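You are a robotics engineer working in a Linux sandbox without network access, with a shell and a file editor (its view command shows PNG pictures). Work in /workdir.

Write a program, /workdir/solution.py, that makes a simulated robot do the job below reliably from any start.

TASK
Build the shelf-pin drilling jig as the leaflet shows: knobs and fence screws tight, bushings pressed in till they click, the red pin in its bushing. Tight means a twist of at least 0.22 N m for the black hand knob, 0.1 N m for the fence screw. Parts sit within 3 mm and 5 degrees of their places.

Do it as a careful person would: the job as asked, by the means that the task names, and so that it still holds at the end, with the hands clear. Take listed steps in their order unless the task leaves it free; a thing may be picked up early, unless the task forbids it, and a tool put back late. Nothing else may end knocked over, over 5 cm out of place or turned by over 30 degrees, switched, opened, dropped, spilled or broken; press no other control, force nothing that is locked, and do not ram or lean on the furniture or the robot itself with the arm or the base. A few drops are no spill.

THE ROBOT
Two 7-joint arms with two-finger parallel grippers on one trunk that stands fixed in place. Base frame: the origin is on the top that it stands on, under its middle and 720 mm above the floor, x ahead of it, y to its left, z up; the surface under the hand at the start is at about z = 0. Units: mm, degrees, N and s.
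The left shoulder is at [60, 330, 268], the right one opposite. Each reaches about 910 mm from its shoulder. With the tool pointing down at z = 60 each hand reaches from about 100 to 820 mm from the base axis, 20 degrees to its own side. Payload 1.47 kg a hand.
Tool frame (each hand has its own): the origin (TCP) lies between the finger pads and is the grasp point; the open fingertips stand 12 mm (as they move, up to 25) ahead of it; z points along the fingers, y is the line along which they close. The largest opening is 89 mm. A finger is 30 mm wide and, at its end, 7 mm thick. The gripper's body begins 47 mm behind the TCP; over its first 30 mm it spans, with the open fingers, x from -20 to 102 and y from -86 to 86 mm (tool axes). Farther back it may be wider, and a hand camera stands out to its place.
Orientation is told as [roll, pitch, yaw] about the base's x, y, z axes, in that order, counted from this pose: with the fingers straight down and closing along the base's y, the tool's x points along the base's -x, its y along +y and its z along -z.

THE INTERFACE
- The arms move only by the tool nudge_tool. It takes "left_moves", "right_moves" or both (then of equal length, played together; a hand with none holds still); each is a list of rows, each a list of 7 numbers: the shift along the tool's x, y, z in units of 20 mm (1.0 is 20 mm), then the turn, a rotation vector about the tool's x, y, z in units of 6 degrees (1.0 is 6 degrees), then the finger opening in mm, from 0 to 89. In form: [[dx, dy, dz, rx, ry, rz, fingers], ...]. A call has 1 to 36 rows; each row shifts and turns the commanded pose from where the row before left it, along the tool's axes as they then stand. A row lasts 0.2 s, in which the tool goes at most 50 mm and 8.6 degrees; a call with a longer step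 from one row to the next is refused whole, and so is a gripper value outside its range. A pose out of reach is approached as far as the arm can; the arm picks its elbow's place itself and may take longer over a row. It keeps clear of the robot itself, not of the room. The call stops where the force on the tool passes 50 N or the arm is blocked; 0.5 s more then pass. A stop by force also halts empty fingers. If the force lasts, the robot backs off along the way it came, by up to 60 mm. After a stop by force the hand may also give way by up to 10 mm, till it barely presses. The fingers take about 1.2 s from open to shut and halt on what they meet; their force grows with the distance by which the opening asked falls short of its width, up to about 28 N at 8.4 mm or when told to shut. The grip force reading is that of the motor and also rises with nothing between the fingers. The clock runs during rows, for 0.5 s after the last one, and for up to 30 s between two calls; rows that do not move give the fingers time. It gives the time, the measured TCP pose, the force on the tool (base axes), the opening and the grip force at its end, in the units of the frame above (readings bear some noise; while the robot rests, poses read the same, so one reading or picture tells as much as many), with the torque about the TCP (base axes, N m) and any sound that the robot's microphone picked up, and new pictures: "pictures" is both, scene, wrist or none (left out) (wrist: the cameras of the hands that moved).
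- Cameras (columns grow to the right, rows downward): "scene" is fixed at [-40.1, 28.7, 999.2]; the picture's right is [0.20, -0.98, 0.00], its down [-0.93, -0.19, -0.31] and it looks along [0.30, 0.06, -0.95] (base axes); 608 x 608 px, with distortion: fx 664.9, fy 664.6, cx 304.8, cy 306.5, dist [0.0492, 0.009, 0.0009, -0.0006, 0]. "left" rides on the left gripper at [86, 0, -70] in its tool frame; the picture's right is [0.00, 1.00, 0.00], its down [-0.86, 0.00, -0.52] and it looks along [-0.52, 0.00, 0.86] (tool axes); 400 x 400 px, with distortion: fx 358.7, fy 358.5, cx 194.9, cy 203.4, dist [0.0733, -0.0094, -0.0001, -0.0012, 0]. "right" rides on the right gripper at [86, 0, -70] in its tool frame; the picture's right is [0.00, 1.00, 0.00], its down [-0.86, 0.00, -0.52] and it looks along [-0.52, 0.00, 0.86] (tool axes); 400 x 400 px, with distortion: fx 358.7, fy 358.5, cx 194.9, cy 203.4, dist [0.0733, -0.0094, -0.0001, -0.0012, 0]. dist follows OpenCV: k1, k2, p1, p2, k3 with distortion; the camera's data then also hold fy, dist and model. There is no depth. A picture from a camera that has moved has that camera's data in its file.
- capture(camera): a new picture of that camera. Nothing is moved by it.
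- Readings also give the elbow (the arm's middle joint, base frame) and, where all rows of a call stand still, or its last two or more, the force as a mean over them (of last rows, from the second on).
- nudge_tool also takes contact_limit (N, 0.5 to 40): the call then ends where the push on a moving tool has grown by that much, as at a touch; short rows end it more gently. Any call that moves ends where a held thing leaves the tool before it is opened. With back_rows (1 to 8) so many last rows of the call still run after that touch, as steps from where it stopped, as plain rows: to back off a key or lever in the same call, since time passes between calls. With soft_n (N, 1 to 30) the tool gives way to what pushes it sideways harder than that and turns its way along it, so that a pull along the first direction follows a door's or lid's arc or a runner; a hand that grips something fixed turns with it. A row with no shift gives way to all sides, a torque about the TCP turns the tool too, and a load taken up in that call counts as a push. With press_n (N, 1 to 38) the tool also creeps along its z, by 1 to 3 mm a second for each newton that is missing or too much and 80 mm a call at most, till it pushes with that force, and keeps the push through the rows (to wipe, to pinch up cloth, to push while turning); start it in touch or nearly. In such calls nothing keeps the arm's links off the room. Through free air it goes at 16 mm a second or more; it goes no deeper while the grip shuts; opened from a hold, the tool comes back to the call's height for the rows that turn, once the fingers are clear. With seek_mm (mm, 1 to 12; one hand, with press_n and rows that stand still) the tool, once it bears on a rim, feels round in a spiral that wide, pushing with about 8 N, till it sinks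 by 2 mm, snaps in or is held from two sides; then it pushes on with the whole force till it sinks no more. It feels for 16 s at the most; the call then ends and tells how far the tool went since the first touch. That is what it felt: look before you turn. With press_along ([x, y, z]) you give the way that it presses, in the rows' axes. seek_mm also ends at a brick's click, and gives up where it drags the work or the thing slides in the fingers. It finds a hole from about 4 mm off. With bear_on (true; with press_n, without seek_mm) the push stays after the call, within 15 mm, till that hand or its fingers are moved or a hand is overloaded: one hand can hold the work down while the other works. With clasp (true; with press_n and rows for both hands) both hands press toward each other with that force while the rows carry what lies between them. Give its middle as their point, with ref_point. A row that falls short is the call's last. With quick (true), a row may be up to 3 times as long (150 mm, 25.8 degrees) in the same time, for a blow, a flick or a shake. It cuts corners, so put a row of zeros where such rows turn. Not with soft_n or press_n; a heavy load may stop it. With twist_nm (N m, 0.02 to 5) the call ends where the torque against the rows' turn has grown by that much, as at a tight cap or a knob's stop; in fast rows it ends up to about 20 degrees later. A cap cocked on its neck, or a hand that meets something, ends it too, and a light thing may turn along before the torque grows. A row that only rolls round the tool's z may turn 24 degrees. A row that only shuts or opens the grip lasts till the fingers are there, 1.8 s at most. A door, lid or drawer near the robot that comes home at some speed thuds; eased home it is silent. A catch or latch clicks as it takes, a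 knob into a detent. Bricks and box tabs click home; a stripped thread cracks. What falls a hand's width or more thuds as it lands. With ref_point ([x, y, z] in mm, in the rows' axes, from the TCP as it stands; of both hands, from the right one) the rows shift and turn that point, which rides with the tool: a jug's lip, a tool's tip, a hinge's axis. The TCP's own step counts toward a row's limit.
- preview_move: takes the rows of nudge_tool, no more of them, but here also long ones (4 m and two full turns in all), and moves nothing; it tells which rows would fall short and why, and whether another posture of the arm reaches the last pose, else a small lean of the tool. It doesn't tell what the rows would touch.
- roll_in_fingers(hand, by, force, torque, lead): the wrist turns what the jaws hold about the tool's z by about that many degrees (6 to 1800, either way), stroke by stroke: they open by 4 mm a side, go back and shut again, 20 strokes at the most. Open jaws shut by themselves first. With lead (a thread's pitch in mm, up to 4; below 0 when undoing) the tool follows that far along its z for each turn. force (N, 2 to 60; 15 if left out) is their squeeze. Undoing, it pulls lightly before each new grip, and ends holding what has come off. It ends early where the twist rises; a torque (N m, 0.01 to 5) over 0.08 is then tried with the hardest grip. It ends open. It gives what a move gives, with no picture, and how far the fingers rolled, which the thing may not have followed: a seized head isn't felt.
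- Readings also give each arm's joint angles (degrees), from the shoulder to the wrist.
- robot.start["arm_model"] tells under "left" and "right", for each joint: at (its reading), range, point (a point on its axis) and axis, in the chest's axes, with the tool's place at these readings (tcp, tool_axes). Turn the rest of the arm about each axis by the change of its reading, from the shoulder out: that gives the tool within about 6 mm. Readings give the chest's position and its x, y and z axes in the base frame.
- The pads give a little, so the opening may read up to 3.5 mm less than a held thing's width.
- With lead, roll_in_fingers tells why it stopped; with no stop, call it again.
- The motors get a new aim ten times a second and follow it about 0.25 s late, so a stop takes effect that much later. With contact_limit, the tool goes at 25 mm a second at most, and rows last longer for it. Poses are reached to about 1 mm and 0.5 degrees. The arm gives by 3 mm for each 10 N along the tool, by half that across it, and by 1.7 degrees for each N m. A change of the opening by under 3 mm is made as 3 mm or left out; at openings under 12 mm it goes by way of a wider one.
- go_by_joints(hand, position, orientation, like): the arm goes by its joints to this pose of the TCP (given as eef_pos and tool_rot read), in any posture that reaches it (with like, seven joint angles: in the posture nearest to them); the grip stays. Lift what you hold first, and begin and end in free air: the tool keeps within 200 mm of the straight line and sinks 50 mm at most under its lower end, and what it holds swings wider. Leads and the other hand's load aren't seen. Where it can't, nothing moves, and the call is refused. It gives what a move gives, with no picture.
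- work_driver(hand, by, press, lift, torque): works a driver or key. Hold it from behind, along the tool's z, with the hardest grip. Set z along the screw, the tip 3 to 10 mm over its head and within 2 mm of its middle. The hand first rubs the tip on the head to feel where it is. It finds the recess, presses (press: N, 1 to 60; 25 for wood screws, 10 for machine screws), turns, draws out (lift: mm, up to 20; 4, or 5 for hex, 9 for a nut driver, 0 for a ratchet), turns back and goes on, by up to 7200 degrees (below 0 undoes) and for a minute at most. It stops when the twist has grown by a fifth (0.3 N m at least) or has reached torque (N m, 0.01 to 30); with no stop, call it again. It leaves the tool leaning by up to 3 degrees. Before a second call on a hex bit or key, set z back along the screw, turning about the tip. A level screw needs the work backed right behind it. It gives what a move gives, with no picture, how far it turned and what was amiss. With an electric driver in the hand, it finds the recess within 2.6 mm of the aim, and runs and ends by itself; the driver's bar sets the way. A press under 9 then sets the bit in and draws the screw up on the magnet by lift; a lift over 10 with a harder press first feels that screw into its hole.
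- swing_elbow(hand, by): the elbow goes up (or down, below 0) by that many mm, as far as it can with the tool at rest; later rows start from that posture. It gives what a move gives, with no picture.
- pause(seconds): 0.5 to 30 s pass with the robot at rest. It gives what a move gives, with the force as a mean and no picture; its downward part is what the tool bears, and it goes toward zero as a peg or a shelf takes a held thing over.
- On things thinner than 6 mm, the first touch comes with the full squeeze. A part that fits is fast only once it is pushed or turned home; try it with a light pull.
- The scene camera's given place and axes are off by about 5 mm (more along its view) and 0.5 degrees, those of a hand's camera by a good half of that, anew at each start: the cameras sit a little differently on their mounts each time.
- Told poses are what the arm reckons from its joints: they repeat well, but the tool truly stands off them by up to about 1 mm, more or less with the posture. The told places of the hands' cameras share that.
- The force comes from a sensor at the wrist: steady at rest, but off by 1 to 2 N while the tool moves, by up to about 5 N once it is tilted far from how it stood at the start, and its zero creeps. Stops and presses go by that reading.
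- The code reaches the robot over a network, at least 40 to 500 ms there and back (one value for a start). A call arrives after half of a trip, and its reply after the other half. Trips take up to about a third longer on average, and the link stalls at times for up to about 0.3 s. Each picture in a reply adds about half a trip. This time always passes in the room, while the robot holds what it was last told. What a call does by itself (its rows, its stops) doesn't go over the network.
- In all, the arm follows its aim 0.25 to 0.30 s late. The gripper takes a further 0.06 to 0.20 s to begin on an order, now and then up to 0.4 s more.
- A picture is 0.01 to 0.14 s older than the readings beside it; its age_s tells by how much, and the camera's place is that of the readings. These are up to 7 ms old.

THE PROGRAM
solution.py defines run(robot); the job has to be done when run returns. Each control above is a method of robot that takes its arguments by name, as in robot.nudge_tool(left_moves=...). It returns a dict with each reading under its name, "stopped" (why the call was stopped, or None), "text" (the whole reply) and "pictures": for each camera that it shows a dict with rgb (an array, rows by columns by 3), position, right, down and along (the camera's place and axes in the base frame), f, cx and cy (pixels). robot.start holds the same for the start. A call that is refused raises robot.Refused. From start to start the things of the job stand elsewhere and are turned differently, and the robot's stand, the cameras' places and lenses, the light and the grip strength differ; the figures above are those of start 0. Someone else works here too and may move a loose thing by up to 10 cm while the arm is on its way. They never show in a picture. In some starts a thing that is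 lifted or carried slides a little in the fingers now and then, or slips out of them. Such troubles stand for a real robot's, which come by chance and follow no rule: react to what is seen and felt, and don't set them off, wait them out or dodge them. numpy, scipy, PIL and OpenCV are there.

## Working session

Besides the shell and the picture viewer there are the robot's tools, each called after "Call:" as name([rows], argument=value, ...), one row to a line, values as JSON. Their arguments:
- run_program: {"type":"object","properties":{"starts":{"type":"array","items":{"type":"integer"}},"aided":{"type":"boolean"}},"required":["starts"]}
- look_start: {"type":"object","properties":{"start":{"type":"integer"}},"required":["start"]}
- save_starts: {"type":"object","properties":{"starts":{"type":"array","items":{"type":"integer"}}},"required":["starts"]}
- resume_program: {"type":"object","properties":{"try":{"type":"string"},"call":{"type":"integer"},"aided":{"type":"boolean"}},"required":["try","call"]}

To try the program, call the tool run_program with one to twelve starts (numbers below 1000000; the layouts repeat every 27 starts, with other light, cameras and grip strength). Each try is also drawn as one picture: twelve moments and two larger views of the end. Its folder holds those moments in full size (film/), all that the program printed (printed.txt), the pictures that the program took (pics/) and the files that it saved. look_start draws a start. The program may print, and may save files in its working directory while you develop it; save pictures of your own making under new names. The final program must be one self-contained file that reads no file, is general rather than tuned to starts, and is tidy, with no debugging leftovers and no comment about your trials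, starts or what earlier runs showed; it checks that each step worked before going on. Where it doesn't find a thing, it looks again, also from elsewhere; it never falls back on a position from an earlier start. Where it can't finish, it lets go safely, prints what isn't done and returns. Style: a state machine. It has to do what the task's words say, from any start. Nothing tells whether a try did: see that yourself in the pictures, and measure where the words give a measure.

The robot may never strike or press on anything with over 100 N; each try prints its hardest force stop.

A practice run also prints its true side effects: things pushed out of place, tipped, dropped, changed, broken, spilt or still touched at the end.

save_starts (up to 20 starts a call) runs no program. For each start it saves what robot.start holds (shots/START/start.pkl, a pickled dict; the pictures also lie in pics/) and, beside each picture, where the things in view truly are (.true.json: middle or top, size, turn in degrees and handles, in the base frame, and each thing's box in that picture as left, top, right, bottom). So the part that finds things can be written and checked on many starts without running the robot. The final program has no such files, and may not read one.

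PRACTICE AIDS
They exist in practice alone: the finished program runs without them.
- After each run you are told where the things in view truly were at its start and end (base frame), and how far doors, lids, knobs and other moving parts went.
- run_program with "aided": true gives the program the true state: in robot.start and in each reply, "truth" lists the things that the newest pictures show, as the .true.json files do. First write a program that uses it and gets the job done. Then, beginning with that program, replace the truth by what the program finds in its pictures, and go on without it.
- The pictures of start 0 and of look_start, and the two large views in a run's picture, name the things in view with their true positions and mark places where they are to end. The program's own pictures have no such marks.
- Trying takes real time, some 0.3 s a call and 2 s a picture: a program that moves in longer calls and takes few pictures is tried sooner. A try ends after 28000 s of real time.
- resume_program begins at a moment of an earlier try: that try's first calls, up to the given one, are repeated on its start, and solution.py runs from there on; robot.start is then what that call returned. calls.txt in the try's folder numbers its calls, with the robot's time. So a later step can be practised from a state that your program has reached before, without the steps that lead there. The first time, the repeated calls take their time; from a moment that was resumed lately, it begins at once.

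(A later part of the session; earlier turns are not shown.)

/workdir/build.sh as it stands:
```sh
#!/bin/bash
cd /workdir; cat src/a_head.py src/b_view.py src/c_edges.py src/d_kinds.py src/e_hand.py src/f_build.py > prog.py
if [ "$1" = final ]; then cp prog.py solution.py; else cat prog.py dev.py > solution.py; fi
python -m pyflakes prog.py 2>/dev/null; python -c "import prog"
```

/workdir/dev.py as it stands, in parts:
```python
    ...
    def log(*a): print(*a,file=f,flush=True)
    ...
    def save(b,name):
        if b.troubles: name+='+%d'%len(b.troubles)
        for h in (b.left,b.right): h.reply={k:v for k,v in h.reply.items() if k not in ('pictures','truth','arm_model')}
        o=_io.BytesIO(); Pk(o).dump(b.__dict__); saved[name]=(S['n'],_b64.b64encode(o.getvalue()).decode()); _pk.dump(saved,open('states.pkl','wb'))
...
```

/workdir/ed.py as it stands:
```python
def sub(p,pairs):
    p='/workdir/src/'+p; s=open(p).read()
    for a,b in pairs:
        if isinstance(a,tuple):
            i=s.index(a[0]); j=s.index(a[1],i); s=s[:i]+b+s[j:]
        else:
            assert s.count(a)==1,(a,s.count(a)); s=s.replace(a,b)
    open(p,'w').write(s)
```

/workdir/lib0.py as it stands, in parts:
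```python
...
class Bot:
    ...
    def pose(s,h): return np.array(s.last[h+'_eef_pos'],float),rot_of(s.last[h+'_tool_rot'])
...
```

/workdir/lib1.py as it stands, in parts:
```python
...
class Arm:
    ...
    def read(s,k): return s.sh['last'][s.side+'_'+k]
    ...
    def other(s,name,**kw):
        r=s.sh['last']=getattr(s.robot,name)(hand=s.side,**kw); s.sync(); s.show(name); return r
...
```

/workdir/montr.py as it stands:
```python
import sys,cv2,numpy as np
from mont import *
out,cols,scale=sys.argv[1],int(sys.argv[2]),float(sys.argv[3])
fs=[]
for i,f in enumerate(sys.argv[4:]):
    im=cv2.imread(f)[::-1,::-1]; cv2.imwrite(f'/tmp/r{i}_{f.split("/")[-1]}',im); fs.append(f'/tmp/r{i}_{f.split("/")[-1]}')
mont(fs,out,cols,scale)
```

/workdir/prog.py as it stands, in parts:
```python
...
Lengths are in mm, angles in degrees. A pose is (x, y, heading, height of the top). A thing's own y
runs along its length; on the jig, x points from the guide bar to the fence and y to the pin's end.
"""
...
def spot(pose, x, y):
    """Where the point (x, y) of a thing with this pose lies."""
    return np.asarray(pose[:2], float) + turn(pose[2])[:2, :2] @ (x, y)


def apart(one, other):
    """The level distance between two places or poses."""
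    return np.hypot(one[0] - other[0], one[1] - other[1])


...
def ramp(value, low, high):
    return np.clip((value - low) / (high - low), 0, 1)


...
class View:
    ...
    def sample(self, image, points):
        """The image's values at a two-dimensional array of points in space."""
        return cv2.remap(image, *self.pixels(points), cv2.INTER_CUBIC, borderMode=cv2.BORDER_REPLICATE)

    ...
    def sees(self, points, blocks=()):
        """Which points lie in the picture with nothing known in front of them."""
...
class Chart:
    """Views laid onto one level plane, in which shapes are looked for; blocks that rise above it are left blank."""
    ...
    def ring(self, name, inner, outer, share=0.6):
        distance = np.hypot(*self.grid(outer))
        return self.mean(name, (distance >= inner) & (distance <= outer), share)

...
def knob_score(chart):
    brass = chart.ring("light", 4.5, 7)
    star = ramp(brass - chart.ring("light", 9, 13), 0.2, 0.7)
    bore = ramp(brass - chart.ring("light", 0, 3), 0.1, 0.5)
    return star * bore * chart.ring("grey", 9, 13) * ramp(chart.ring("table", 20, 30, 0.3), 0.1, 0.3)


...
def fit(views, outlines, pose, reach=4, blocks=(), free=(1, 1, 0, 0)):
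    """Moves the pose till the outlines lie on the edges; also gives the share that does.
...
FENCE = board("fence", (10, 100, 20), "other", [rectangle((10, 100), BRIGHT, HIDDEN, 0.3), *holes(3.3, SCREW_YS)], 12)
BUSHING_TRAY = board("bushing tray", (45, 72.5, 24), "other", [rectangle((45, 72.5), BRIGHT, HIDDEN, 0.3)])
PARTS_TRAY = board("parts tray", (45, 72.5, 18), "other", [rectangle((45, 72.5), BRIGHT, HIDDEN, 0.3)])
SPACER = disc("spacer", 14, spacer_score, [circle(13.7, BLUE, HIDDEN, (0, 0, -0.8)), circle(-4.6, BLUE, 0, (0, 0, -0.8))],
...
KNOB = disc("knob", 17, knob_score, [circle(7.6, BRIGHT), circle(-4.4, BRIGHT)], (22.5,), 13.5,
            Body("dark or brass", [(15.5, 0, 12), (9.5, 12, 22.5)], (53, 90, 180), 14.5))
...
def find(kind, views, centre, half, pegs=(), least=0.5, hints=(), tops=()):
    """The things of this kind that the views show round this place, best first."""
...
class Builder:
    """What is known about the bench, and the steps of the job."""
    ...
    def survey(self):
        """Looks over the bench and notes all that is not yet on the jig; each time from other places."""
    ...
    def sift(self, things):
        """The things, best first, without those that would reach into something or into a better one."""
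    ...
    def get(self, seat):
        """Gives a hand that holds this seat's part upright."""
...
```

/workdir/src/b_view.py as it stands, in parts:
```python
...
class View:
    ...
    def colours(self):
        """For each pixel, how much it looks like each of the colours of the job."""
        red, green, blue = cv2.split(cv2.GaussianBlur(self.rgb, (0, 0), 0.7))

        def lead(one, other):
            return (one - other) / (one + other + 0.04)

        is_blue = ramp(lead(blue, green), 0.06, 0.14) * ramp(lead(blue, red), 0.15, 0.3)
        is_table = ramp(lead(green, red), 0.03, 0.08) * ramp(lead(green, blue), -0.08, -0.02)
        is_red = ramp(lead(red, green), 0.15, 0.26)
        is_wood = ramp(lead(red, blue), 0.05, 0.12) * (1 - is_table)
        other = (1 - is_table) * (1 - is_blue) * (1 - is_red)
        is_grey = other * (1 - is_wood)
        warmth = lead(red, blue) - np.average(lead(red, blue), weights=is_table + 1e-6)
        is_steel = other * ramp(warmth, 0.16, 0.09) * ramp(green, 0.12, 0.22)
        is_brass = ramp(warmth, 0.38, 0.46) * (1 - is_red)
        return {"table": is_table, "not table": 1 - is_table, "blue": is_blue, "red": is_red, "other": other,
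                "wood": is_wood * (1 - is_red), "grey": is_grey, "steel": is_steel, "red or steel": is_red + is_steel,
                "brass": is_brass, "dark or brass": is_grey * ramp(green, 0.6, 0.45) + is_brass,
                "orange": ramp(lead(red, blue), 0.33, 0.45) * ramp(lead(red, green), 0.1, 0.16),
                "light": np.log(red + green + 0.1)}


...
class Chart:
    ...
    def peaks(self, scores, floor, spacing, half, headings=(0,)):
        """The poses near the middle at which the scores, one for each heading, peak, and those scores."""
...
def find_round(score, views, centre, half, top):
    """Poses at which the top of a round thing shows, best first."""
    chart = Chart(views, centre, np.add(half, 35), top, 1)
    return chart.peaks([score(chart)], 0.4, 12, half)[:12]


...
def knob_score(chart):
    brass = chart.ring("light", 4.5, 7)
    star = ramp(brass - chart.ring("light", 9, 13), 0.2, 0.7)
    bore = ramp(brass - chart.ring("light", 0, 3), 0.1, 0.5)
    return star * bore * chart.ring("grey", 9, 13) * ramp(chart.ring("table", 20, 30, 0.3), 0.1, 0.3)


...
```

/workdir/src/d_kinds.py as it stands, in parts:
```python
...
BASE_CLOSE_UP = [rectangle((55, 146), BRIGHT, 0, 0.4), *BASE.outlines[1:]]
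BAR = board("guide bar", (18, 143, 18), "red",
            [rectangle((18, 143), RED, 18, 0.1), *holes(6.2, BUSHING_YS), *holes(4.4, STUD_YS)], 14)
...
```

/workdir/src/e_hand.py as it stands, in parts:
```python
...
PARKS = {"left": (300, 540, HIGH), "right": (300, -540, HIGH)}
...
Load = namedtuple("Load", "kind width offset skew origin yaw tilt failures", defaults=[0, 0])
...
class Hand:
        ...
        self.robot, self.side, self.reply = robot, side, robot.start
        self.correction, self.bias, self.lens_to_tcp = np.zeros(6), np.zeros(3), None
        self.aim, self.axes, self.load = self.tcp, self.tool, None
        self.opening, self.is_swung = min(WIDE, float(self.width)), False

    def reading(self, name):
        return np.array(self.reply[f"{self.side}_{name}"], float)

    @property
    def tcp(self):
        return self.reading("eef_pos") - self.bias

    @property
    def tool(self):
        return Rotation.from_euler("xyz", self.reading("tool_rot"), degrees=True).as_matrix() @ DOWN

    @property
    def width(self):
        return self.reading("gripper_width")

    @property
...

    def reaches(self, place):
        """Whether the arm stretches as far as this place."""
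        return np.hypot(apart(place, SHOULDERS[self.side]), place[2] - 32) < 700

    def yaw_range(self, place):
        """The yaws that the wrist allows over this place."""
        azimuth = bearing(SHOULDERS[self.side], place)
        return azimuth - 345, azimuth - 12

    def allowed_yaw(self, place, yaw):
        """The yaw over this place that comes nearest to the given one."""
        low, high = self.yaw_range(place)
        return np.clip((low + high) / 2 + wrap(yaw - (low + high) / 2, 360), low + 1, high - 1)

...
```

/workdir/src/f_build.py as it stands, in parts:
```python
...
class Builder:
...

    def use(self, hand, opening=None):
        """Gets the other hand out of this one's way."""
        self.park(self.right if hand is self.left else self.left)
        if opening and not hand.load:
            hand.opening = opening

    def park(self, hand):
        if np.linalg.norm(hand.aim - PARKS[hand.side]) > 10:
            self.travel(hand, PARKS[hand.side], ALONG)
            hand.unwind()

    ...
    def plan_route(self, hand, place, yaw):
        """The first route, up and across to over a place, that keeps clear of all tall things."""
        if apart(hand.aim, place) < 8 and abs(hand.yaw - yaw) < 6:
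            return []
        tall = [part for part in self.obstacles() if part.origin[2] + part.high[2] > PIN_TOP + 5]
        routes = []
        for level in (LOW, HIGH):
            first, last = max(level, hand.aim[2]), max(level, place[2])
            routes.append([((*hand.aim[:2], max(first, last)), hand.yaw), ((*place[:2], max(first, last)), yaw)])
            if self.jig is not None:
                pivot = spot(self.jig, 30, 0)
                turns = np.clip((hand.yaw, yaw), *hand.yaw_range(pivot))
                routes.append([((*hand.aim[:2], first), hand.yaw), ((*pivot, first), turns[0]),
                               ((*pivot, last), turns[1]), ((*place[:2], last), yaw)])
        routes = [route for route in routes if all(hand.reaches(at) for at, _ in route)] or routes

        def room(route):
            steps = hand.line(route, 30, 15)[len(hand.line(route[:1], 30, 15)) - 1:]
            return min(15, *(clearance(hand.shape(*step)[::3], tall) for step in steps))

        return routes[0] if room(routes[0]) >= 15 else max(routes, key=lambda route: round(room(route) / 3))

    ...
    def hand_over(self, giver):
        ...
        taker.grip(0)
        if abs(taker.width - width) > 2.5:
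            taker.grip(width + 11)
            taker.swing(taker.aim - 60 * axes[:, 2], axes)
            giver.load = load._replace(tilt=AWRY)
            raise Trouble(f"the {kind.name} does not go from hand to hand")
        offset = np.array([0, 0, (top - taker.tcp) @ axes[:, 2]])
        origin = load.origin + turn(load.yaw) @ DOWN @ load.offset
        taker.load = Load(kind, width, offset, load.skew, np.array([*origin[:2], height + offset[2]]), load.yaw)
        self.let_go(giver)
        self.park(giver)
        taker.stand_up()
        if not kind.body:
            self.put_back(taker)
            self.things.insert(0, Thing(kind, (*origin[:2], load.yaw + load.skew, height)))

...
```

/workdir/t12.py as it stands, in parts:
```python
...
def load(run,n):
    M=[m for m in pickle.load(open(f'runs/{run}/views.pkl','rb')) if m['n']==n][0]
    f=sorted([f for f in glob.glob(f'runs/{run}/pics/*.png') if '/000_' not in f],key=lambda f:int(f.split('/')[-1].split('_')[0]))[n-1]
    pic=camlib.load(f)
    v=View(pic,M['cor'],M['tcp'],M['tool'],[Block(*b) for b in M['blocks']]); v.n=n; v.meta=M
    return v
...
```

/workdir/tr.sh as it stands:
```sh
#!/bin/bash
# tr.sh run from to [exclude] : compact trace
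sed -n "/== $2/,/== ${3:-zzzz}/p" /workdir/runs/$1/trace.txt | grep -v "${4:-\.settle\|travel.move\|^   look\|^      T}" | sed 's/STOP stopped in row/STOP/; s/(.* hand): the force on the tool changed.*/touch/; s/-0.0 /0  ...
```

```bash
cd /workdir && cat t12.py; cat pic.sh; ./pic.sh 048_start163 3 1.0 14 15 16 17 18 19
```

```text
import pickle,json,glob,sys,cv2,numpy as np
from prog import *
import camlib
def load(run,n):
    M=[m for m in pickle.load(open(f'runs/{run}/views.pkl','rb')) if m['n']==n][0]
    f=sorted([f for f in glob.glob(f'runs/{run}/pics/*.png') if '/000_' not in f],key=lambda f:int(f.split('/')[-1].split('_')[0]))[n-1]
    pic=camlib.load(f)
    v=View(pic,M['cor'],M['tcp'],M['tool'],[Block(*b) for b in M['blocks']]); v.n=n; v.meta=M
    return v
if __name__=='__main__':
    ims=[]
    for run,n in (('022_start40',34),('022_start40',33),('022_start31',46)):
        v=load(run,n)
        ys,zs=np.meshgrid(np.arange(-50,50,0.2),np.arange(-25,32,0.2))
        P=v.tcp+np.stack([0*ys+15,ys,zs],-1)@v.tool.T
        im=(np.clip(v.sample(v.rgb,P),0,1)**0.55*255).astype(np.uint8).copy()
        for y in range(-50,50,10): cv2.line(im,((y+50)*5,0),((y+50)*5,8),(255,255,0),1); cv2.putText(im,str(y),((y+50)*5,18),0,0.35,(255,255,0))
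        for z in range(-20,32,10): cv2.line(im,(0,(z+25)*5),(500,(z+25)*5),(255,0,0),1); cv2.putText(im,str(z),(2,(z+25)*5-2),0,0.35,(255,255,0))
        ims.append(im); print(v.meta['width'])
    cv2.imwrite('m1.png',np.hstack(ims)[...,::-1])
#!/bin/bash
# pic.sh run cols scale n1 n2 ... -> montage of the looks with these numbers
r=$1; c=$2; s=$3; shift 3; F=()
for n in "$@"; do F+=("runs/$r/pics/$(ls runs/$r/pics | grep png | grep -v '^000' | sort -n | sed -n ${n}p)"); done
echo ${F[@]} | sed 's/runs[^ ]*pics.//g'; python montr.py m1.png $c $s "${F[@]}"
053_left.png 056_left.png 058_left.png 060_left.png 063_left.png 067_right.png
```

View /workdir/m1.png

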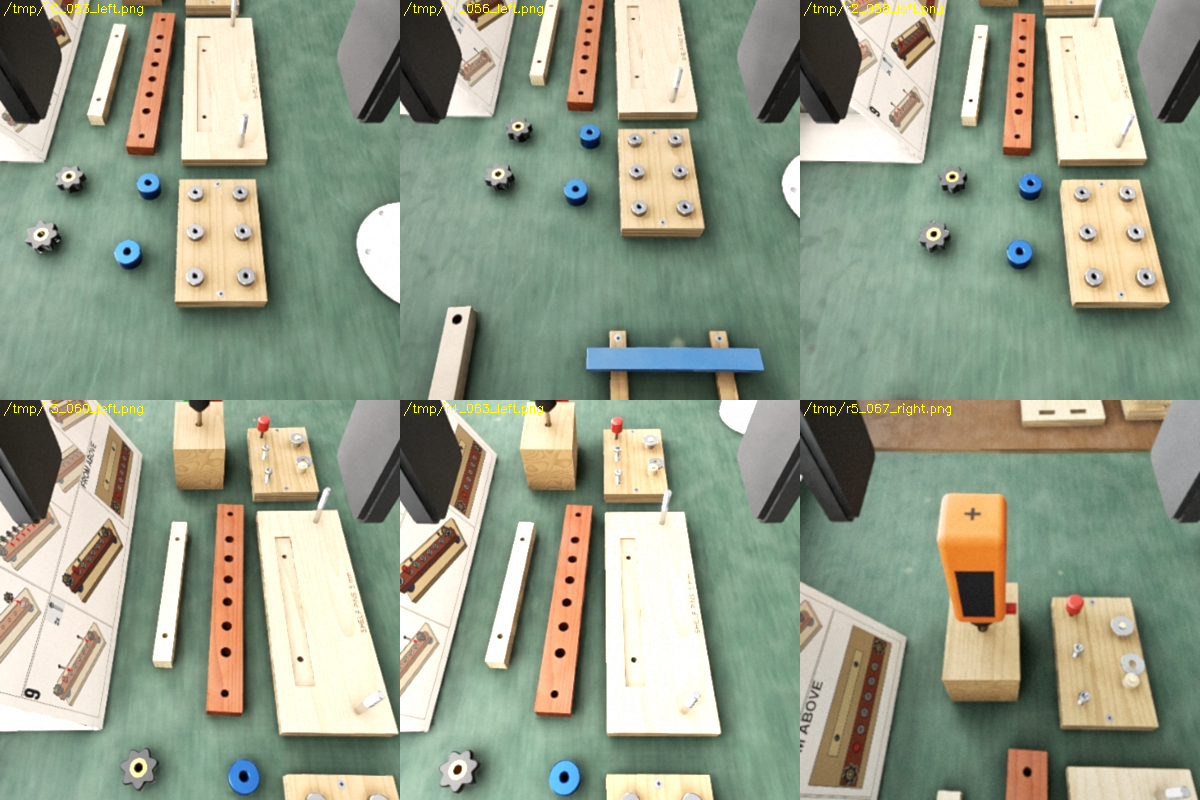

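```bash
cd /workdir && cat > t37.py <<'E'
import sys,numpy as np,cv2
from t12 import *
run='048_start163'; V=[load(run,n) for n in range(14,19)]
ims=[]
for c in ((460,237),(475,313)):
    ch=Chart(V,c,40,22.5,1)
    brass=ch.ring("light",4.5,7); s=knob_score(ch); i=np.unravel_index(np.nanargmax(np.nan_to_num(s,nan=-1)),s.shape)
    print(c,ch.points[i],'score',s[i],'star',(brass-ch.ring("light",9,13))[i],'bore',(brass-ch.ring("light",0,3))[i],'grey',ch.ring("grey",9,13)[i],'table',ch.ring("table",20,30,0.3)[i],'wood',ch.ring("wood",9,13)[i],'tab',ch.ring("table",9,13)[i])
    for v in V: print(v.n,fit([v],KNOB.outlines,(*ch.points[i][:2],0,22.5),3,(),(1,1,0,0)))
    P=Chart(V,c,30,22.5,0.3).points
    ims.append(np.hstack([np.clip(v.sample(v.rgb,P),0,1)*255 for v in V]).astype(np.uint8))
cv2.imwrite('m1.png',np.vstack(ims)[...,::-1])
print([ (t.pose,t.score,t.share) for t in find(KNOB,V,(360,230),(240,320),(),0.0)])
E
python t37.py; cat t34.py | head -50
```

```text
(460, 237) [460.  238.   22.5] score 0.28656244 star 0.34744093 bore 1.1741185 grey 0.9717873 table 0.98062515 wood 0.021904984 tab 0.0063077146
14 (array([460.74815979, 238.66536443,   0.        ,  22.5       ]), np.float64(0.9787234042553191))
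15 (array([461.44201447, 238.34184095,   0.        ,  22.5       ]), np.float64(1.0))
16 (array([460.59715947, 238.0787706 ,   0.        ,  22.5       ]), np.float64(1.0))
17 (array([459.21119185, 237.9495797 ,   0.        ,  22.5       ]), np.float64(1.0))
18 (array([459.05810731, 238.5743733 ,   0.        ,  22.5       ]), np.float64(1.0))
(475, 313) [475.  316.   22.5] score 0.27161014 star 0.3367816 bore 1.028081 grey 0.99286073 table 0.9714775 wood 0.0078109596 tab -0.0006716703
14 (array([475.13695408, 315.82651443,   0.        ,  22.5       ]), np.float64(1.0))
15 (array([475.86972701, 315.36949101,   0.        ,  22.5       ]), np.float64(1.0))
16 (array([475.12681004, 315.15281188,   0.        ,  22.5       ]), np.float64(1.0))
17 (array([475. , 316. ,   0. ,  22.5]), 0.0)
18 (array([475. , 316. ,   0. ,  22.5]), 0.0)
[]
# survey regression on recorded views
import sys,time,json,pickle,glob,numpy as np,t12,prog
from prog import *
np.set_printoptions(suppress=True,precision=0)
for run in sys.argv[1:]:
    A=pickle.load(open(f'runs/{run}/views.pkl','rb')); M=[m for m in A if m['state']=='survey the bench'][:7]
    if len(M)<7: continue
    S=pickle.load(open(f'runs/{run}/states.pkl','rb'))
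    line=[l for l in open(f'runs/{run}/trace.txt') if 'fit calibrate' in l][-1]
    jig=np.array(line.split('] [')[1].split(']')[0].split(),float)
    V=[t12.load(run,m['n']) for m in M]
    b=Builder.__new__(Builder); b.left=b.right=None; b.use=lambda *a:None; it=iter(V); b.look_from=lambda *a:next(it)
    b.jig=b.bench=jig; b.seated,b.things,b.leaflet,b.doubted,b.surveys,b.wanted,b.unchecked=[],[],[],[],0,None,None
    t0=time.time(); b.survey(); from collections import Counter
    print(run,'%.0fs'%(time.time()-t0),dict(Counter(t.kind.name for t in b.things)),'leaflet',[l.origin for l in b.leaflet],'min share %.2f'%min(t.share for t in b.things),[t.kind.name for t in b.things if t.tilt],[t.pose for t in b.things if t.kind is DRIVER])
```

View /workdir/m1.png

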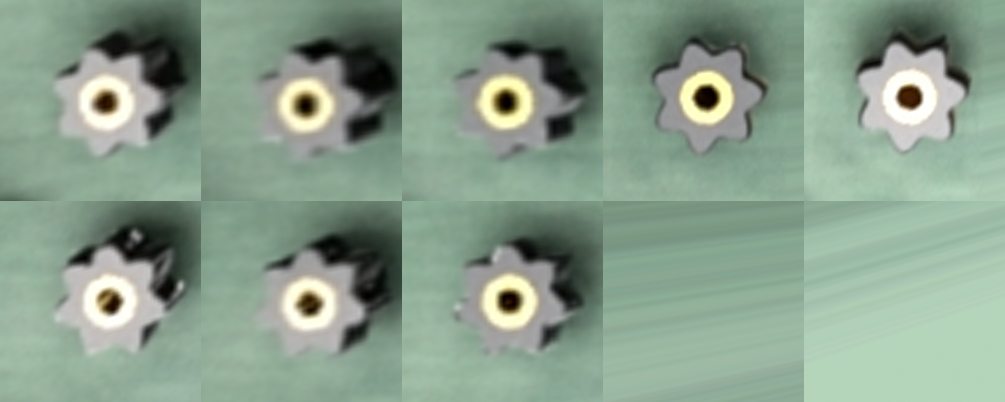

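```bash
cd /workdir && cat > t38.py <<'E'
# margins of the detectors on recorded surveys
import sys,time,json,pickle,glob,numpy as np,t12,prog,os
from prog import *
from multiprocessing import Pool
def one(run):
    try:
        A=pickle.load(open(f'runs/{run}/views.pkl','rb')); M=[m for m in A if m['state']=='survey the bench'][:7]
        if len(M)<7: return None
        line=[l for l in open(f'runs/{run}/trace.txt') if 'fit calibrate' in l][-1]
        jig=np.array(line.split('] [')[1].split(']')[0].split(),float)
        V=[t12.load(run,m['n']) for m in M]
    except Exception as e: return None
    b=Builder.__new__(Builder); b.left=b.right=None; b.use=lambda *a:None; it=iter(V); b.look_from=lambda *a:next(it)
    b.jig=b.bench=jig; b.seated,b.things,b.leaflet,b.doubted,b.surveys,b.wanted,b.unchecked=[],[],[],[],0,None,None
    out={}; sift=b.sift
    def s(things):
        k=sift(things)
        if k: out.setdefault(k[0].kind.name.replace('leaning ',''),[(round(t.score,2),round(t.share,2)) for t in k])
        return k
    b.sift=s; b.survey()
    return run,out,[(t.kind.name,t.pose.round()) for t in b.things if t.tilt],len(b.things)
if __name__=='__main__':
    runs={}
    for r in sorted(os.listdir('runs')):
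        if os.path.exists(f'runs/{r}/views.pkl') and os.path.exists(f'runs/{r}/trace.txt') and 'survey the bench' in open(f'runs/{r}/trace.txt').read(): runs[r.split('start')[1]]=r
    R=[r for r in Pool(4).map(one,list(runs.values())) if r]
    print(len(R),'runs; counts',[(r[0],r[3]) for r in R if r[3]!=20],[(r[0],r[2]) for r in R if r[2]])
    for name,n in (('bushing tray',1),('parts tray',1),('guide bar',1),('fence',1),('spacer',2),('knob',2),('bushing',6),('pin',1),('washer',2),('screw',2),('driver',1)):
        L=[(r[0].split('start')[1],r[1].get(name,[])) for r in R]
        lo=sorted((min([t[0] for t in l[:n]]+[1 if len(l)>=n else 0]),s) for s,l in L)[:3]
        sh=sorted((min([t[1] for t in l[:n]]+[1 if len(l)>=n else 0]),s) for s,l in L)[:3]
        gap=sorted((round(l[n-1][0]*l[n-1][1]-l[n][0]*l[n][1],2),s) for s,l in L if len(l)>n)[:3]
        print(name,'score',lo,'share',sh,'gap',gap)
E
nproc; time python t38.py 2>&1 | sed 's/np.float[0-9]*//g; s/[()]//g; s/0000000[0-9]*//g; s/999999[0-9]*//g'
```

```text
2
26 runs; counts ['048_start163', 18] []
bushing tray score [0.51, '81', 0.51, '91', 0.52, '108'] share [0.8, '168', 0.8, '220', 0.82, '108'] gap []
parts tray score [0.57, '88', 0.61, '220', 0.61, '83'] share [0.71, '83', 0.72, '163', 0.72, '166'] gap []
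guide bar score [0.35, '139', 0.41, '171', 0.42, '163'] share [0.78, '139', 0.85, '119', 0.85, '146'] gap [0.14, '163', 0.19, '171', 0.47, '175']
fence score [0.48, '167', 0.51, '181', 0.52, '87'] share [0.96, '176', 0.97, '169', 0.98, '163'] gap [0.33, '176', 0.43, '91']
spacer score [0.9, '163', 0.95, '168', 0.95, '175'] share [0.59, '181', 0.64, '168', 0.67, '166'] gap []
knob score [0, '163', 0, '168', 0, '93'] share [0, '163', 0, '168', 0, '93'] gap []
bushing score [0.68, '220', 0.81, '88', 0.89, '166'] share [0.43, '83', 0.65, '168', 0.71, '167'] gap [0.14, '83', 0.27, '167', 0.35, '168']
pin score [0.85, '146', 0.88, '108', 0.88, '169'] share [0.61, '220', 0.69, '108', 0.78, '124'] gap [0.21, '108', 0.34, '169', 0.35, '174']
washer score [0.55, '168', 0.55, '175', 0.62, '93'] share [0.75, '93', 0.76, '175', 0.79, '168'] gap [0.35, '174']
screw score [0.61, '220', 0.63, '91', 0.65, '166'] share [0.68, '166', 0.71, '174', 0.71, '220'] gap [0.17, '174', 0.21, '168', 0.44, '169']
driver score [0.91, '193', 0.92, '139', 0.92, '163'] share [0.51, '220', 0.63, '139', 0.73, '169'] gap []
real	1m30.387s
user	2m50.076s
sys	0m2.783s
```

```bash
cd /workdir && cat > t39.py <<'E'
import sys,re,pickle,numpy as np,t12,os
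from prog import *
runs={}
for r in sorted(os.listdir('runs')):
    if os.path.exists(f'runs/{r}/views.pkl') and os.path.exists(f'runs/{r}/trace.txt') and 'survey the bench' in open(f'runs/{r}/trace.txt').read(): runs[r.split('start')[1]]=r
for s,run in runs.items():
    A=pickle.load(open(f'runs/{run}/views.pkl','rb')); M=[m for m in A if m['state']=='survey the bench'][:7]
    if len(M)<7: continue
    T={}
    for l in open(f'runs/{run}/trace.txt'):
        if l.startswith('== fit spacer 1'): break
        m=re.match(r'\s+T (.*) \[(.*)\] (\S+)',l)
        if m: T.setdefault(m[1],[]).append((np.array(m[2].split(','),float),m[3]))
    if 'guide bar' not in T: continue
    V=[t12.load(run,m['n']) for m in M]; o=[]
    ks=[]
    for c,_ in T['black hand knob']:
        if any(apart(c,k)<10 for k in ks): continue
        ks.append(c); ch=Chart(V[:5],c,40,22.5,1); brass=ch.ring("light",4.5,7); b=brass-ch.ring("light",0,3); bb=np.nan_to_num(b)[35:46,35:46]; i=np.add(np.unravel_index(bb.argmax(),bb.shape),35); i=tuple(i)
        o.append('star %.2f bore %.2f grey %.2f'%((brass-ch.ring("light",9,13))[i],b[i],ch.ring("grey",9,13)[i]))
    def lead(c,yaw,dx,z,Vs,ys):
        P=np.array([[(*spot((*c[:2],yaw),x,y),z) for y in ys] for x in dx]); out=[]
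        for v in Vs:
            r=v.sample(v.rgb,P)[v.sees(P)]
            if len(r): out.append(np.median((r[:,0]-r[:,1])/(r[:,0]+r[:,1]+0.04)))
        return np.round(out,2)
    c,y=T['guide bar'][0]; cb=T['jig base'][0][0]
    print(s,o,'bar',lead(c,float(y)+90,(-12,12),18,V[3:5],range(-120,121,10)),'tray',lead(cb+(10,255,0),0,(0,),24,V[:2],range(-50,51,10)),'base',lead(cb,0,(-10,0),18,V[3:5],range(-100,101,10)))
E
python t39.py
```

```text
81 ['star 0.83 bore 1.12 grey 0.57'] bar [0.33 0.34] tray [0.11 0.11] base [0.04 0.05]
83 ['star 0.65 bore 1.57 grey 0.84'] bar [0.26 0.26] tray [0.04 0.04] base [0.01 0.  ]
87 ['star 0.60 bore 1.18 grey 0.72', 'star 0.67 bore 1.51 grey 0.79'] bar [0.3  0.31] tray [0.06 0.06] base [0.03 0.03]
88 ['star 0.71 bore 1.33 grey 0.57'] bar [0.36 0.35] tray [0.11 0.11] base [0.06 0.05]
91 ['star 0.97 bore 1.25 grey 0.58'] bar [0.32 0.33] tray [0.11 0.11] base [0.05 0.04]
93 ['star 0.44 bore 1.02 grey 0.72'] bar [0.28 0.29] tray [0.07 0.07] base [0.03 0.03]
108 ['star 0.95 bore 1.42 grey 0.75'] bar [0.33 0.33] tray [0.12 0.12] base [0.05 0.04]
119 ['star 0.85 bore 1.43 grey 0.74', 'star 0.96 bore 1.63 grey 0.80', 'star 0.01 bore 0.00 grey 0.01', 'star 0.01 bore 0.01 grey 0.00'] bar [0.34 0.34] tray [0.1 0.1] base [0.05 0.05]
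124 ['star 0.72 bore 1.32 grey 0.72', 'star -0.17 bore 0.62 grey 0.30'] bar [0.32 0.32] tray [0.08 0.08] base [0.03 0.03]
135 ['star 0.76 bore 0.92 grey 0.66'] bar [0.31 0.31] tray [0.08 0.08] base [0.03 0.03]
139 ['star 0.53 bore 1.93 grey 0.98'] bar [0.2  0.19] tray [0.05 0.05] base [0.02 0.02]
146 ['star 0.89 bore 1.26 grey 0.62'] bar [0.31 0.3 ] tray [0.09 0.08] base [0.03 0.03]
166 ['star 0.90 bore 1.55 grey 0.65'] bar [0.33 0.33] tray [0.06 0.06] base [0.03 0.03]
172 ['star 0.66 bore 1.34 grey 0.75'] bar [0.3 0.3] tray [0.04 0.04] base [0.01 0.01]
176 ['star 0.93 bore 1.54 grey 0.70'] bar [0.34 0.33] tray [0.1 0.1] base [0.05 0.05]
181 ['star 0.62 bore 0.81 grey 0.69'] bar [0.3 0.3] tray [0.06 0.06] base [0.02 0.02]
167 ['star 0.57 bore 0.85 grey 0.66'] bar [0.31 0.32] tray [0.06 0.06] base [0.04 0.05]
170 ['star 0.69 bore 1.09 grey 0.63'] bar [0.31 0.31] tray [0.07 0.07] base [0.02 0.02]
175 ['star 0.74 bore 1.39 grey 0.75'] bar [0.28 0.28] tray [0.05 0.05] base [0.01 0.02]
193 ['star 0.79 bore 1.48 grey 0.59'] bar [0.28 0.25] tray [0.09 0.09] base [0.04 0.04]
163 ['star 0.35 bore 1.17 grey 0.97'] bar [0.22 0.19] tray [0.06 0.06] base [0. 0.]
168 ['star 0.51 bore 1.14 grey 0.63'] bar [0.27 0.28] tray [0.05 0.06] base [0.02 0.02]
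169 ['star 0.89 bore 1.30 grey 0.72'] bar [0.31 0.31] tray [0.08 0.07] base [0.02 0.02]
171 ['star 0.61 bore 1.54 grey 0.88'] bar [0.22 0.2 ] tray [0.05 0.05] base [0.03 0.03]
174 ['star 0.91 bore 1.12 grey 0.71'] bar [0.3 0.3] tray [0.1 0.1] base [0.04 0.04]
220 ['star 0.80 bore 1.62 grey 0.50', 'star 0.91 bore 1.86 grey 0.45'] bar [0.29 0.28] tray [0.05 0.06] base [0. 0.]
```

```bash
cd /workdir && python - <<'E'
from ed import sub
sub('b_view.py',[('''star = ramp(brass - chart.ring("light", 9, 13), 0.2, 0.7)''','''star = ramp(brass - chart.ring("light", 9, 13), 0.08, 0.4) * ramp(chart.ring("grey", 9, 13), 0.1, 0.7)'''),
('''return star * bore * chart.ring("grey", 9, 13) * ramp(''','''return star * bore * ramp('''),
('''                "light": np.log(red + green + 0.1)}''','''                "ruddy": ramp(lead(red, green), 0.125, 0.19), "light": np.log(red + green + 0.1)}'''),
('chart.peaks([score(chart)], 0.4, 12, half)','chart.peaks([score(chart)], 0.35, 12, half)')])
sub('d_kinds.py',[('(18, 143, 18), "red",','(18, 143, 18), "ruddy",')])
sub('e_hand.py',[('''    def reaches(self, place):''','''    @property
    def is_parked(self):
        return np.linalg.norm(self.aim - PARKS[self.side]) < 10

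    def reaches(self, place):''')])
sub('f_build.py',[('''        self.park(self.right if hand is self.left else self.left)
''','''        self.park(self.other(hand))
'''),
('''    def use(self, hand, opening=None):''','''    def other(self, hand):
        return self.right if hand is self.left else self.left

    def use(self, hand, opening=None):'''),
('if np.linalg.norm(hand.aim - PARKS[hand.side]) > 10:','if not hand.is_parked:'),
('''            routes.append([((*hand.aim[:2], max(first, last)), hand.yaw), ((*place[:2], max(first, last)), yaw)])
            if self.jig is not None:
''','''            up, over = (*hand.aim[:2], max(first, last)), (*place[:2], max(first, last))
            routes.append([(up, hand.yaw), (over, yaw)])
            routes.append([(up, hand.yaw), (over, np.clip(hand.yaw, *hand.yaw_range(place))), (over, yaw)])
            if self.jig is not None and self.other(hand).is_parked:
''')])
E
./build.sh; python t38.py 2>&1 | sed 's/np.float[0-9]*//g; s/[()]//g; s/0000000[0-9]*//g; s/999999[0-9]*//g'; W=150 ./tr.sh 048_start220 "start knob 2" "tighten knob 1" "spot_jig\|^   look\|^      T\|   find [^k]\|   fit\|travel" | head -24
```

```text
26 runs; counts [] []
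bushing tray score [0.51, '81', 0.51, '91', 0.52, '108'] share [0.8, '168', 0.8, '220', 0.82, '108'] gap []
parts tray score [0.57, '88', 0.61, '220', 0.61, '83'] share [0.71, '83', 0.72, '163', 0.72, '166'] gap []
guide bar score [0.8, '139', 0.8, '167', 0.81, '171'] share [0.78, '139', 0.85, '119', 0.85, '146'] gap [0.46, '124', 0.46, '175', 0.47, '87']
fence score [0.48, '167', 0.51, '181', 0.52, '87'] share [0.96, '176', 0.97, '169', 0.98, '163'] gap [0.33, '176', 0.43, '91']
spacer score [0.9, '163', 0.95, '168', 0.95, '175'] share [0.59, '181', 0.64, '168', 0.67, '166'] gap []
knob score [0.58, '220', 0.79, '81', 0.8, '91'] share [0.74, '163', 0.9, '108', 0.92, '87'] gap [0.82, '139']
bushing score [0.68, '220', 0.81, '88', 0.89, '166'] share [0.43, '83', 0.65, '168', 0.71, '167'] gap [0.14, '83', 0.27, '167', 0.35, '168']
pin score [0.85, '146', 0.88, '108', 0.88, '169'] share [0.61, '220', 0.69, '108', 0.78, '124'] gap [0.21, '108', 0.34, '169', 0.35, '174']
washer score [0.55, '168', 0.55, '175', 0.62, '93'] share [0.75, '93', 0.76, '175', 0.79, '168'] gap [0.35, '174']
screw score [0.61, '220', 0.63, '91', 0.65, '166'] share [0.68, '166', 0.71, '174', 0.71, '220'] gap [0.17, '174', 0.21, '168', 0.44, '169']
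driver score [0.91, '193', 0.92, '139', 0.92, '163'] share [0.51, '220', 0.63, '139', 0.73, '169'] gap []
== start knob 2 call 201 t 372.4
   find knob [46, 47] [283.4 379.1 0 22.5] 1.00*0.45
#206 380 l settle.move [283.8 379.7 56.1] y-90.0 w 43.2 J[-7 -8 -7]  
#207 383 l pinch.slide [284.0 379.7 34.7] y-90.0 w 43.2 J[-7 -8 -7]  
#208 385 l pinch.grip [283.9 379.7 34.7] y-90.0 w 0 J[-7 -8 -7]  
!! start knob 2 Trouble('the fingers missed the knob')
#209 386 l free_hands.grip [283.9 379.7 34.7] y-90.0 w 10.0 J[-7 -8 -7]  
#210 389 l free_hands.slide [283.5 380.0 161.1] y-90.0 w 10.0 J[-6 -7 -6]  
#212 393 l unwind.take_posture [299.2 539.6 320.7] y-90.0 w 10.0 J[10 -35 -23]  
   find knob [49, 50, 51, 52, 53] [330.9 342.2 0 22.5] 0.98*0.47
   find knob [49, 50, 51, 52, 53, 54, 55, 56, 57, 58] [330.9 342.2 0 22.5] 0.98*0.48
== start knob 2 call 235 t 435.2
   find knob [59, 60, 61, 62] [330.7 341.9 0 22.5] 1.00*0.47
   find knob [63, 64] [330.7 341.8 0 22.5] 1.00*0.47
#249 470 l settle.move [331.2 342.1 56.7] y-89.7 w 45.2 J[19 -25 -16]  
#250 473 l pinch.slide [330.7 342.3 33.6] y-90.3 w 45.2 J[20 -27 -15]  
#251 475 l pinch.grip [330.7 342.3 33.6] y-90.2 w 34.5 J[20 -27 -15]  
#252 477 l lift.slide [330.9 341.5 58.8] y-90.2 F[0.3 -0.3 -1.1] w 34.5 J[18 -25 -16]  
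#255 482 l settle.move [198.3 135.1 117.5] y-89.7 w 34.5 J[43 14 11]  
#256 486 l insert.slide [198.7 134.6 102.1] y-89.7 w 34.5 J[43 14 12]  
#257 488 l insert.slide [199.0 134.7 99.1] y-89.7 w 34.5 J[43 14 12]  STOP 3 touch
#258 489 l set_on.slide [199.0 134.7 99.1] y-89.7 F[-0.9 2.2 4.9] w 34.5 J[43 14 12]  
#259 493 l set_on.roll [199.3 134.4 98.3] y30.3 F[-0.5 1.3 2.7] Tz0.04 w 34.5 J[85 -37 -32]  
#260 495 l let_go.grip [199.3 134.4 98.3] y30.3 w 43.2 J[85 -37 -32]  
```

```bash
cd /workdir && W=140 ./tr.sh 048_start174 "fit fence 1" "set screw 1" "spot_jig\|^   look\|^      T [^j]\|T jig base\|T jig spacer\|   find [^f]\|   fit sight\|travel\|unwind" | head -70
```

```text
== fit fence 1 call 614 t 1243.4
   fit fence/examine [83, 84] [429.87 79.89 5.41 20.00] d [-0.00 0.92 -0.04] 0.91
   fit examine [83, 84] [429.90 79.85 5.41 20.00] d [0.02 -0.04 0.00] 0.86
#622 1263 l settle.move [429.8 79.8 55.6] y-84.6 w 30.4 J[23 11 -4]  
#623 1264 l pinch.settle [429.8 79.8 55.8] y-84.6 w 30.4 J[23 11 -4]  
#624 1265 l pinch.settle [429.3 80.9 54.8] y-84.6 w 30.4 J[23 11 -4]  
#625 1266 l pinch.settle [429.6 80.2 55.7] y-84.6 w 30.4 J[23 11 -5]  
#626 1269 l pinch.slide [430.0 79.9 33.7] y-84.6 w 30.4 J[24 10 -6]  
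#627 1271 l pinch.grip [430.0 80.1 33.6] y-84.6 w 20.0 J[24 10 -6]  
#628 1273 l lift.slide [429.9 80.5 58.4] y-84.6 F[0.2 0.3 -1.3] w 20.0 J[23 11 -4]  
!! fit fence 1 Trouble('the fence has slipped from the fingers')
      T jig fence [433.0, 79.0, 10.0] -92.0 90
   find fence [89, 90] [434.7 77.2 -1.9 20.0] 0.64*0.58 [473.7 -15.9 0.5 20.0] 0.54*0.66
   find fence [86, 87, 88, 89, 90, 91, 92, 93, 94, 95] [225.4 13.2 -1.4 20.0] 0.69*0.76 [227.9 119.4 -1.4 20.0] 0.62*0.66 [473.9 -16.7 0.4 2
== fit fence 1 call 653 t 1325.3
   fit fence/examine [97, 98] [434.20 78.73 -1.95 20.00] d [-0.54 1.48 -0.05] 0.73
   fit examine [97, 98] [434.20 78.73 -1.95 20.00] d [0.00 0.00 0.00] 0.00
#662 1350 l settle.move [436.0 138.8 55.3] y-92.2 w 30.8 J[15 11 -3]  
#663 1353 l pinch.slide [436.3 138.5 33.7] y-92.2 w 30.8 J[16 11 -5]  
#664 1354 l pinch.grip [436.2 138.5 33.6] y-92.2 Tz-0.03 w 20.0 J[16 11 -5]  
#665 1357 l lift.slide [436.5 137.9 59.3] y-92.2 w 0 J[16 11 -3]  STOP 7 (left hand): the held thing left the tool; the commanded pose is no
!! fit fence 1 Trouble('the fence has slipped from the fingers')
#666 1358 l free_hands.grip [436.5 138.0 59.0] y-92.2 w 9.9 J[16 11 -3]  
#667 1361 l free_hands.slide [435.9 137.8 160.5] y-92.2 w 9.9 J[15 12 1]  
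      T jig fence [434.0, 82.0, 10.0] -92.0 90
   find fence [103, 104] [434.5 79.6 -2.0 20.0] 0.64*0.64 [225.4 13.6 -1.3 20.0] 1.00*0.35 [473.3 -17.5 0.4 20.0] 0.52*0.64
   find fence [100, 101, 102, 103, 104, 105, 106, 107, 108, 109] [225.5 12.9 -1.3 20.0] 0.75*0.76 [227.8 109.3 -1.4 20.0] 0.73*0.67 [435.0 7
== fit fence 1 call 691 t 1410.1
   fit fence/examine [111, 112] [434.32 80.97 -2.01 20.00] d [-0.20 1.38 0.01] 0.72
   fit examine [111, 112] [434.32 80.97 -2.01 20.00] d [0.00 0.00 0.00] 0.00
#699 1432 l settle.move [436.4 141.1 55.7] y-92.0 w 30.4 J[5 21 -6]  
#700 1435 l pinch.slide [436.7 141.3 33.2] y-92.0 F[0.3 0 -1.0] w 30.4 J[6 20 -9]  
#701 1437 l pinch.grip [436.5 141.3 33.3] y-92.0 w 20.0 J[6 20 -9]  
#702 1439 l lift.slide [436.3 141.9 58.0] y-92.0 F[0.5 -0.1 -1.5] w 20.0 J[6 21 -6]  
#704 1449 l present.swing [349.8 23.1 360.6] [90.0 0.1 -180.0] F[0.7 -0.2 -1.2] Tz-0.12 w 20.0 J[36 -18 96]  
#705 1450 l present.swing [350.0 23.2 330.2] [89.9 0.1 -180.0] F[0.7 -0.2 -1.0] Tz-0.12 w 20.0 J[36 -20 97]  
#707 1456 r hand_over.swing [291.3 0.7 412.6] y-0.1 w 31.2 J[57 -2 -0]  
#708 1458 r hand_over.swing [290.3 0.8 372.1] y-0.1 w 31.2 J[57 -1 -0]  
#709 1462 r get.hand_over [289.9 0.7 353.2] y-0.1 w 31.2 J[57 -1 -0]  
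#710 1463 r hand_over.grip [289.9 0.3 353.1] y-0.2 F[-0.6 -2.1 0.3] Tz-0.06 w 20.0 J[57 -1 -0]  
#711 1464 l let_go.grip [349.3 23.3 330.4] [89.9 0.1 180.0] Tz-0.13 w 29.7 J[36 -20 97]  
#712 1467 l stand_up.swing [349.7 193.7 330.4] [89.9 0.1 -180.0] Tz-0.08 w 29.7 J[21 -42 66]  
#713 1472 l stand_up.swing [350.3 193.4 330.6] y179.9 w 29.7 J[8 13 7]  
#714 1473 l let_go.slide [349.8 193.4 350.7] y179.9 F[0.3 0.1 -1.0] w 29.7 J[7 13 7]  
#715 1474 l let_go.slide [350.0 193.2 350.6] y179.9 w 29.7 J[7 13 7]  
#719 1493 r put_back.slide [433.5 82.0 50.7] y-91.5 w 20.0 J[53 -6 4]  
#720 1496 r put_back.slide [434.2 82.8 33.2] y-91.5 w 20.0 J[52 -5 4]  STOP 12 touch
#721 1497 r let_go.grip [433.0 82.1 33.3] y-91.5 w 29.3 J[52 -5 4]  
#722 1499 r let_go.slide [433.9 81.7 53.3] y-91.6 w 29.3 J[52 -5 4]  
#723 1500 r let_go.slide [433.4 81.9 160.0] y-91.9 Tz-0.03 w 29.3 J[52 -5 2]  
      T jig fence [434.0, 83.0, 10.0] 88.0 0
   fit fence/examine [114, 115] [434.62 82.61 -1.49 20.00] d [0.00 1.63 0.52] 0.86
   fit examine [114, 115] [434.60 82.29 -1.49 20.00] d [-0.02 -0.32 0.00] 0.89
#732 1519 l settle.move [434.4 83.0 55.3] y-91.8 w 30.4 J[17 17 -7]  
#733 1522 l pinch.slide [434.8 83.2 33.7] y-91.8 w 30.4 J[17 16 -9]  
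#734 1524 l pinch.grip [434.7 83.4 33.6] y-91.8 w 20.0 J[17 16 -9]  
#735 1526 l lift.slide [434.4 82.8 58.7] y-91.8 F[0.3 0.1 -1.5] Tz-0.03 w 20.0 J[17 16 -7]  
      T jig fence [295.0, 57.0, 136.0] 89.0 0
   fit held [116] [295.85 55.58 -0.78 147.66] d [0.09 -0.00 -0.16] 0.73
   fit held [116] [295.87 55.58 -0.77 147.76] d [0.12 -0.00 -0.15] 0.72
   fit held [116] [295.85 55.58 -0.77 147.60] d [0.10 -0.00 -0.14] 0.75
#738 1532 l settle.move [295.4 57.1 61.6] y-91.4 F[0.4 -0.1 -1.0] w 20.0 J[21 28 2]  
#739 1536 l insert.slide [295.9 57.1 50.2] y-91.4 F[0.5 1.3 -0.7] w 20.0 J[21 28 -0]  STOP 17 touch
#740 1553 l insert.seek [296.6 61.6 46.0] [-0.2 1.3 -93.8] F[-2.2 3.6 6.9] Tz0.11 w 20.0 J[21 28 -3]  
      X {'the left tool went since the first touch': [0.9, 4.6, -4.1]}
#741 1555 l let_go.grip [296.3 61.7 45.9] [-0.2 1.4 -93.8] w 29.3 J[21 28 -3]  
#742 1557 l let_go.slide [296.9 60.9 64.2] [-0.2 1.3 -93.3] w 29.3 J[21 28 1]  
#743 1558 l let_go.slide [297.3 61.2 159.5] [-0.1 1.2 -93.3] F[0.3 -0.1 -1.2] w 29.3 J[23 26 8]  
      T jig fence [296.0, 62.0, 24.0] 86.0 0
   fit fence/is_seen_on [118] [296.73 61.07 -3.62 34.00] d [-0.26 0.27 -0.20] 0.90
```

```bash
cd /workdir && ls runs/048_start174 runs/048_start174/film; python -c "
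from PIL import Image
im=Image.open('runs/048_start174/film.png'); print(im.size)
c=im.crop((250,740,480,900)).resize((1150,800),Image.LANCZOS); c.save('m1.png')"
```

```text
runs/048_start174:
calls.txt
film
film.png
pics
printed.txt
solution.py
states.pkl
trace.txt
views.pkl

runs/048_start174/film:
00_0s.png
01_54s.png
02_112s.png
03_171s.png
04_265s.png
05_415s.png
06_634s.png
07_827s.png
08_1037s.png
09_1215s.png
10_1496s.png
11_1794s.png
(1280, 1000)
```

View /workdir/m1.png

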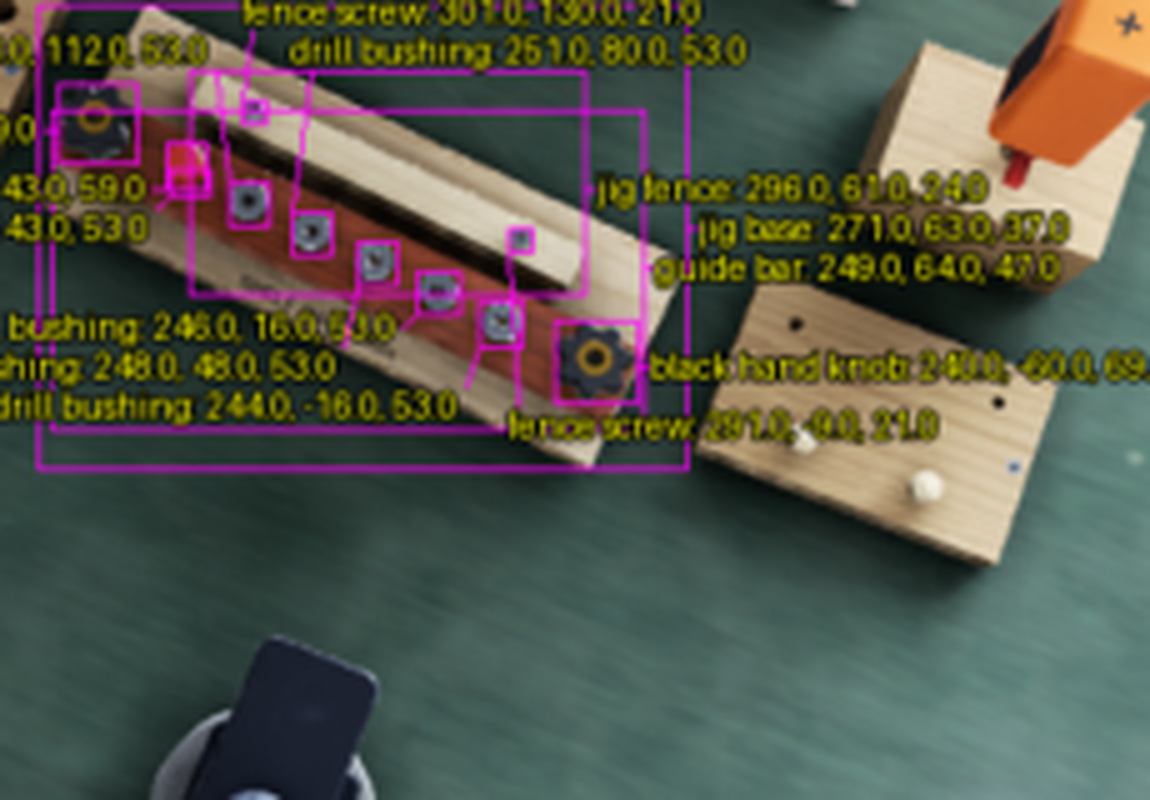

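```bash
cd /workdir && python - <<'E'
from ed import sub
sub('f_build.py',[('''        taker.load = Load(kind, width, offset, load.skew, np.array([*origin[:2], height + offset[2]]), load.yaw)
''','''        taker.load = Load(kind, width, offset, load.skew, np.array([*origin[:2], height + offset[2]]),
                          taker.allowed_yaw(origin, load.yaw + 180))
''')])
E
./build.sh
```

```text
(no output)
```

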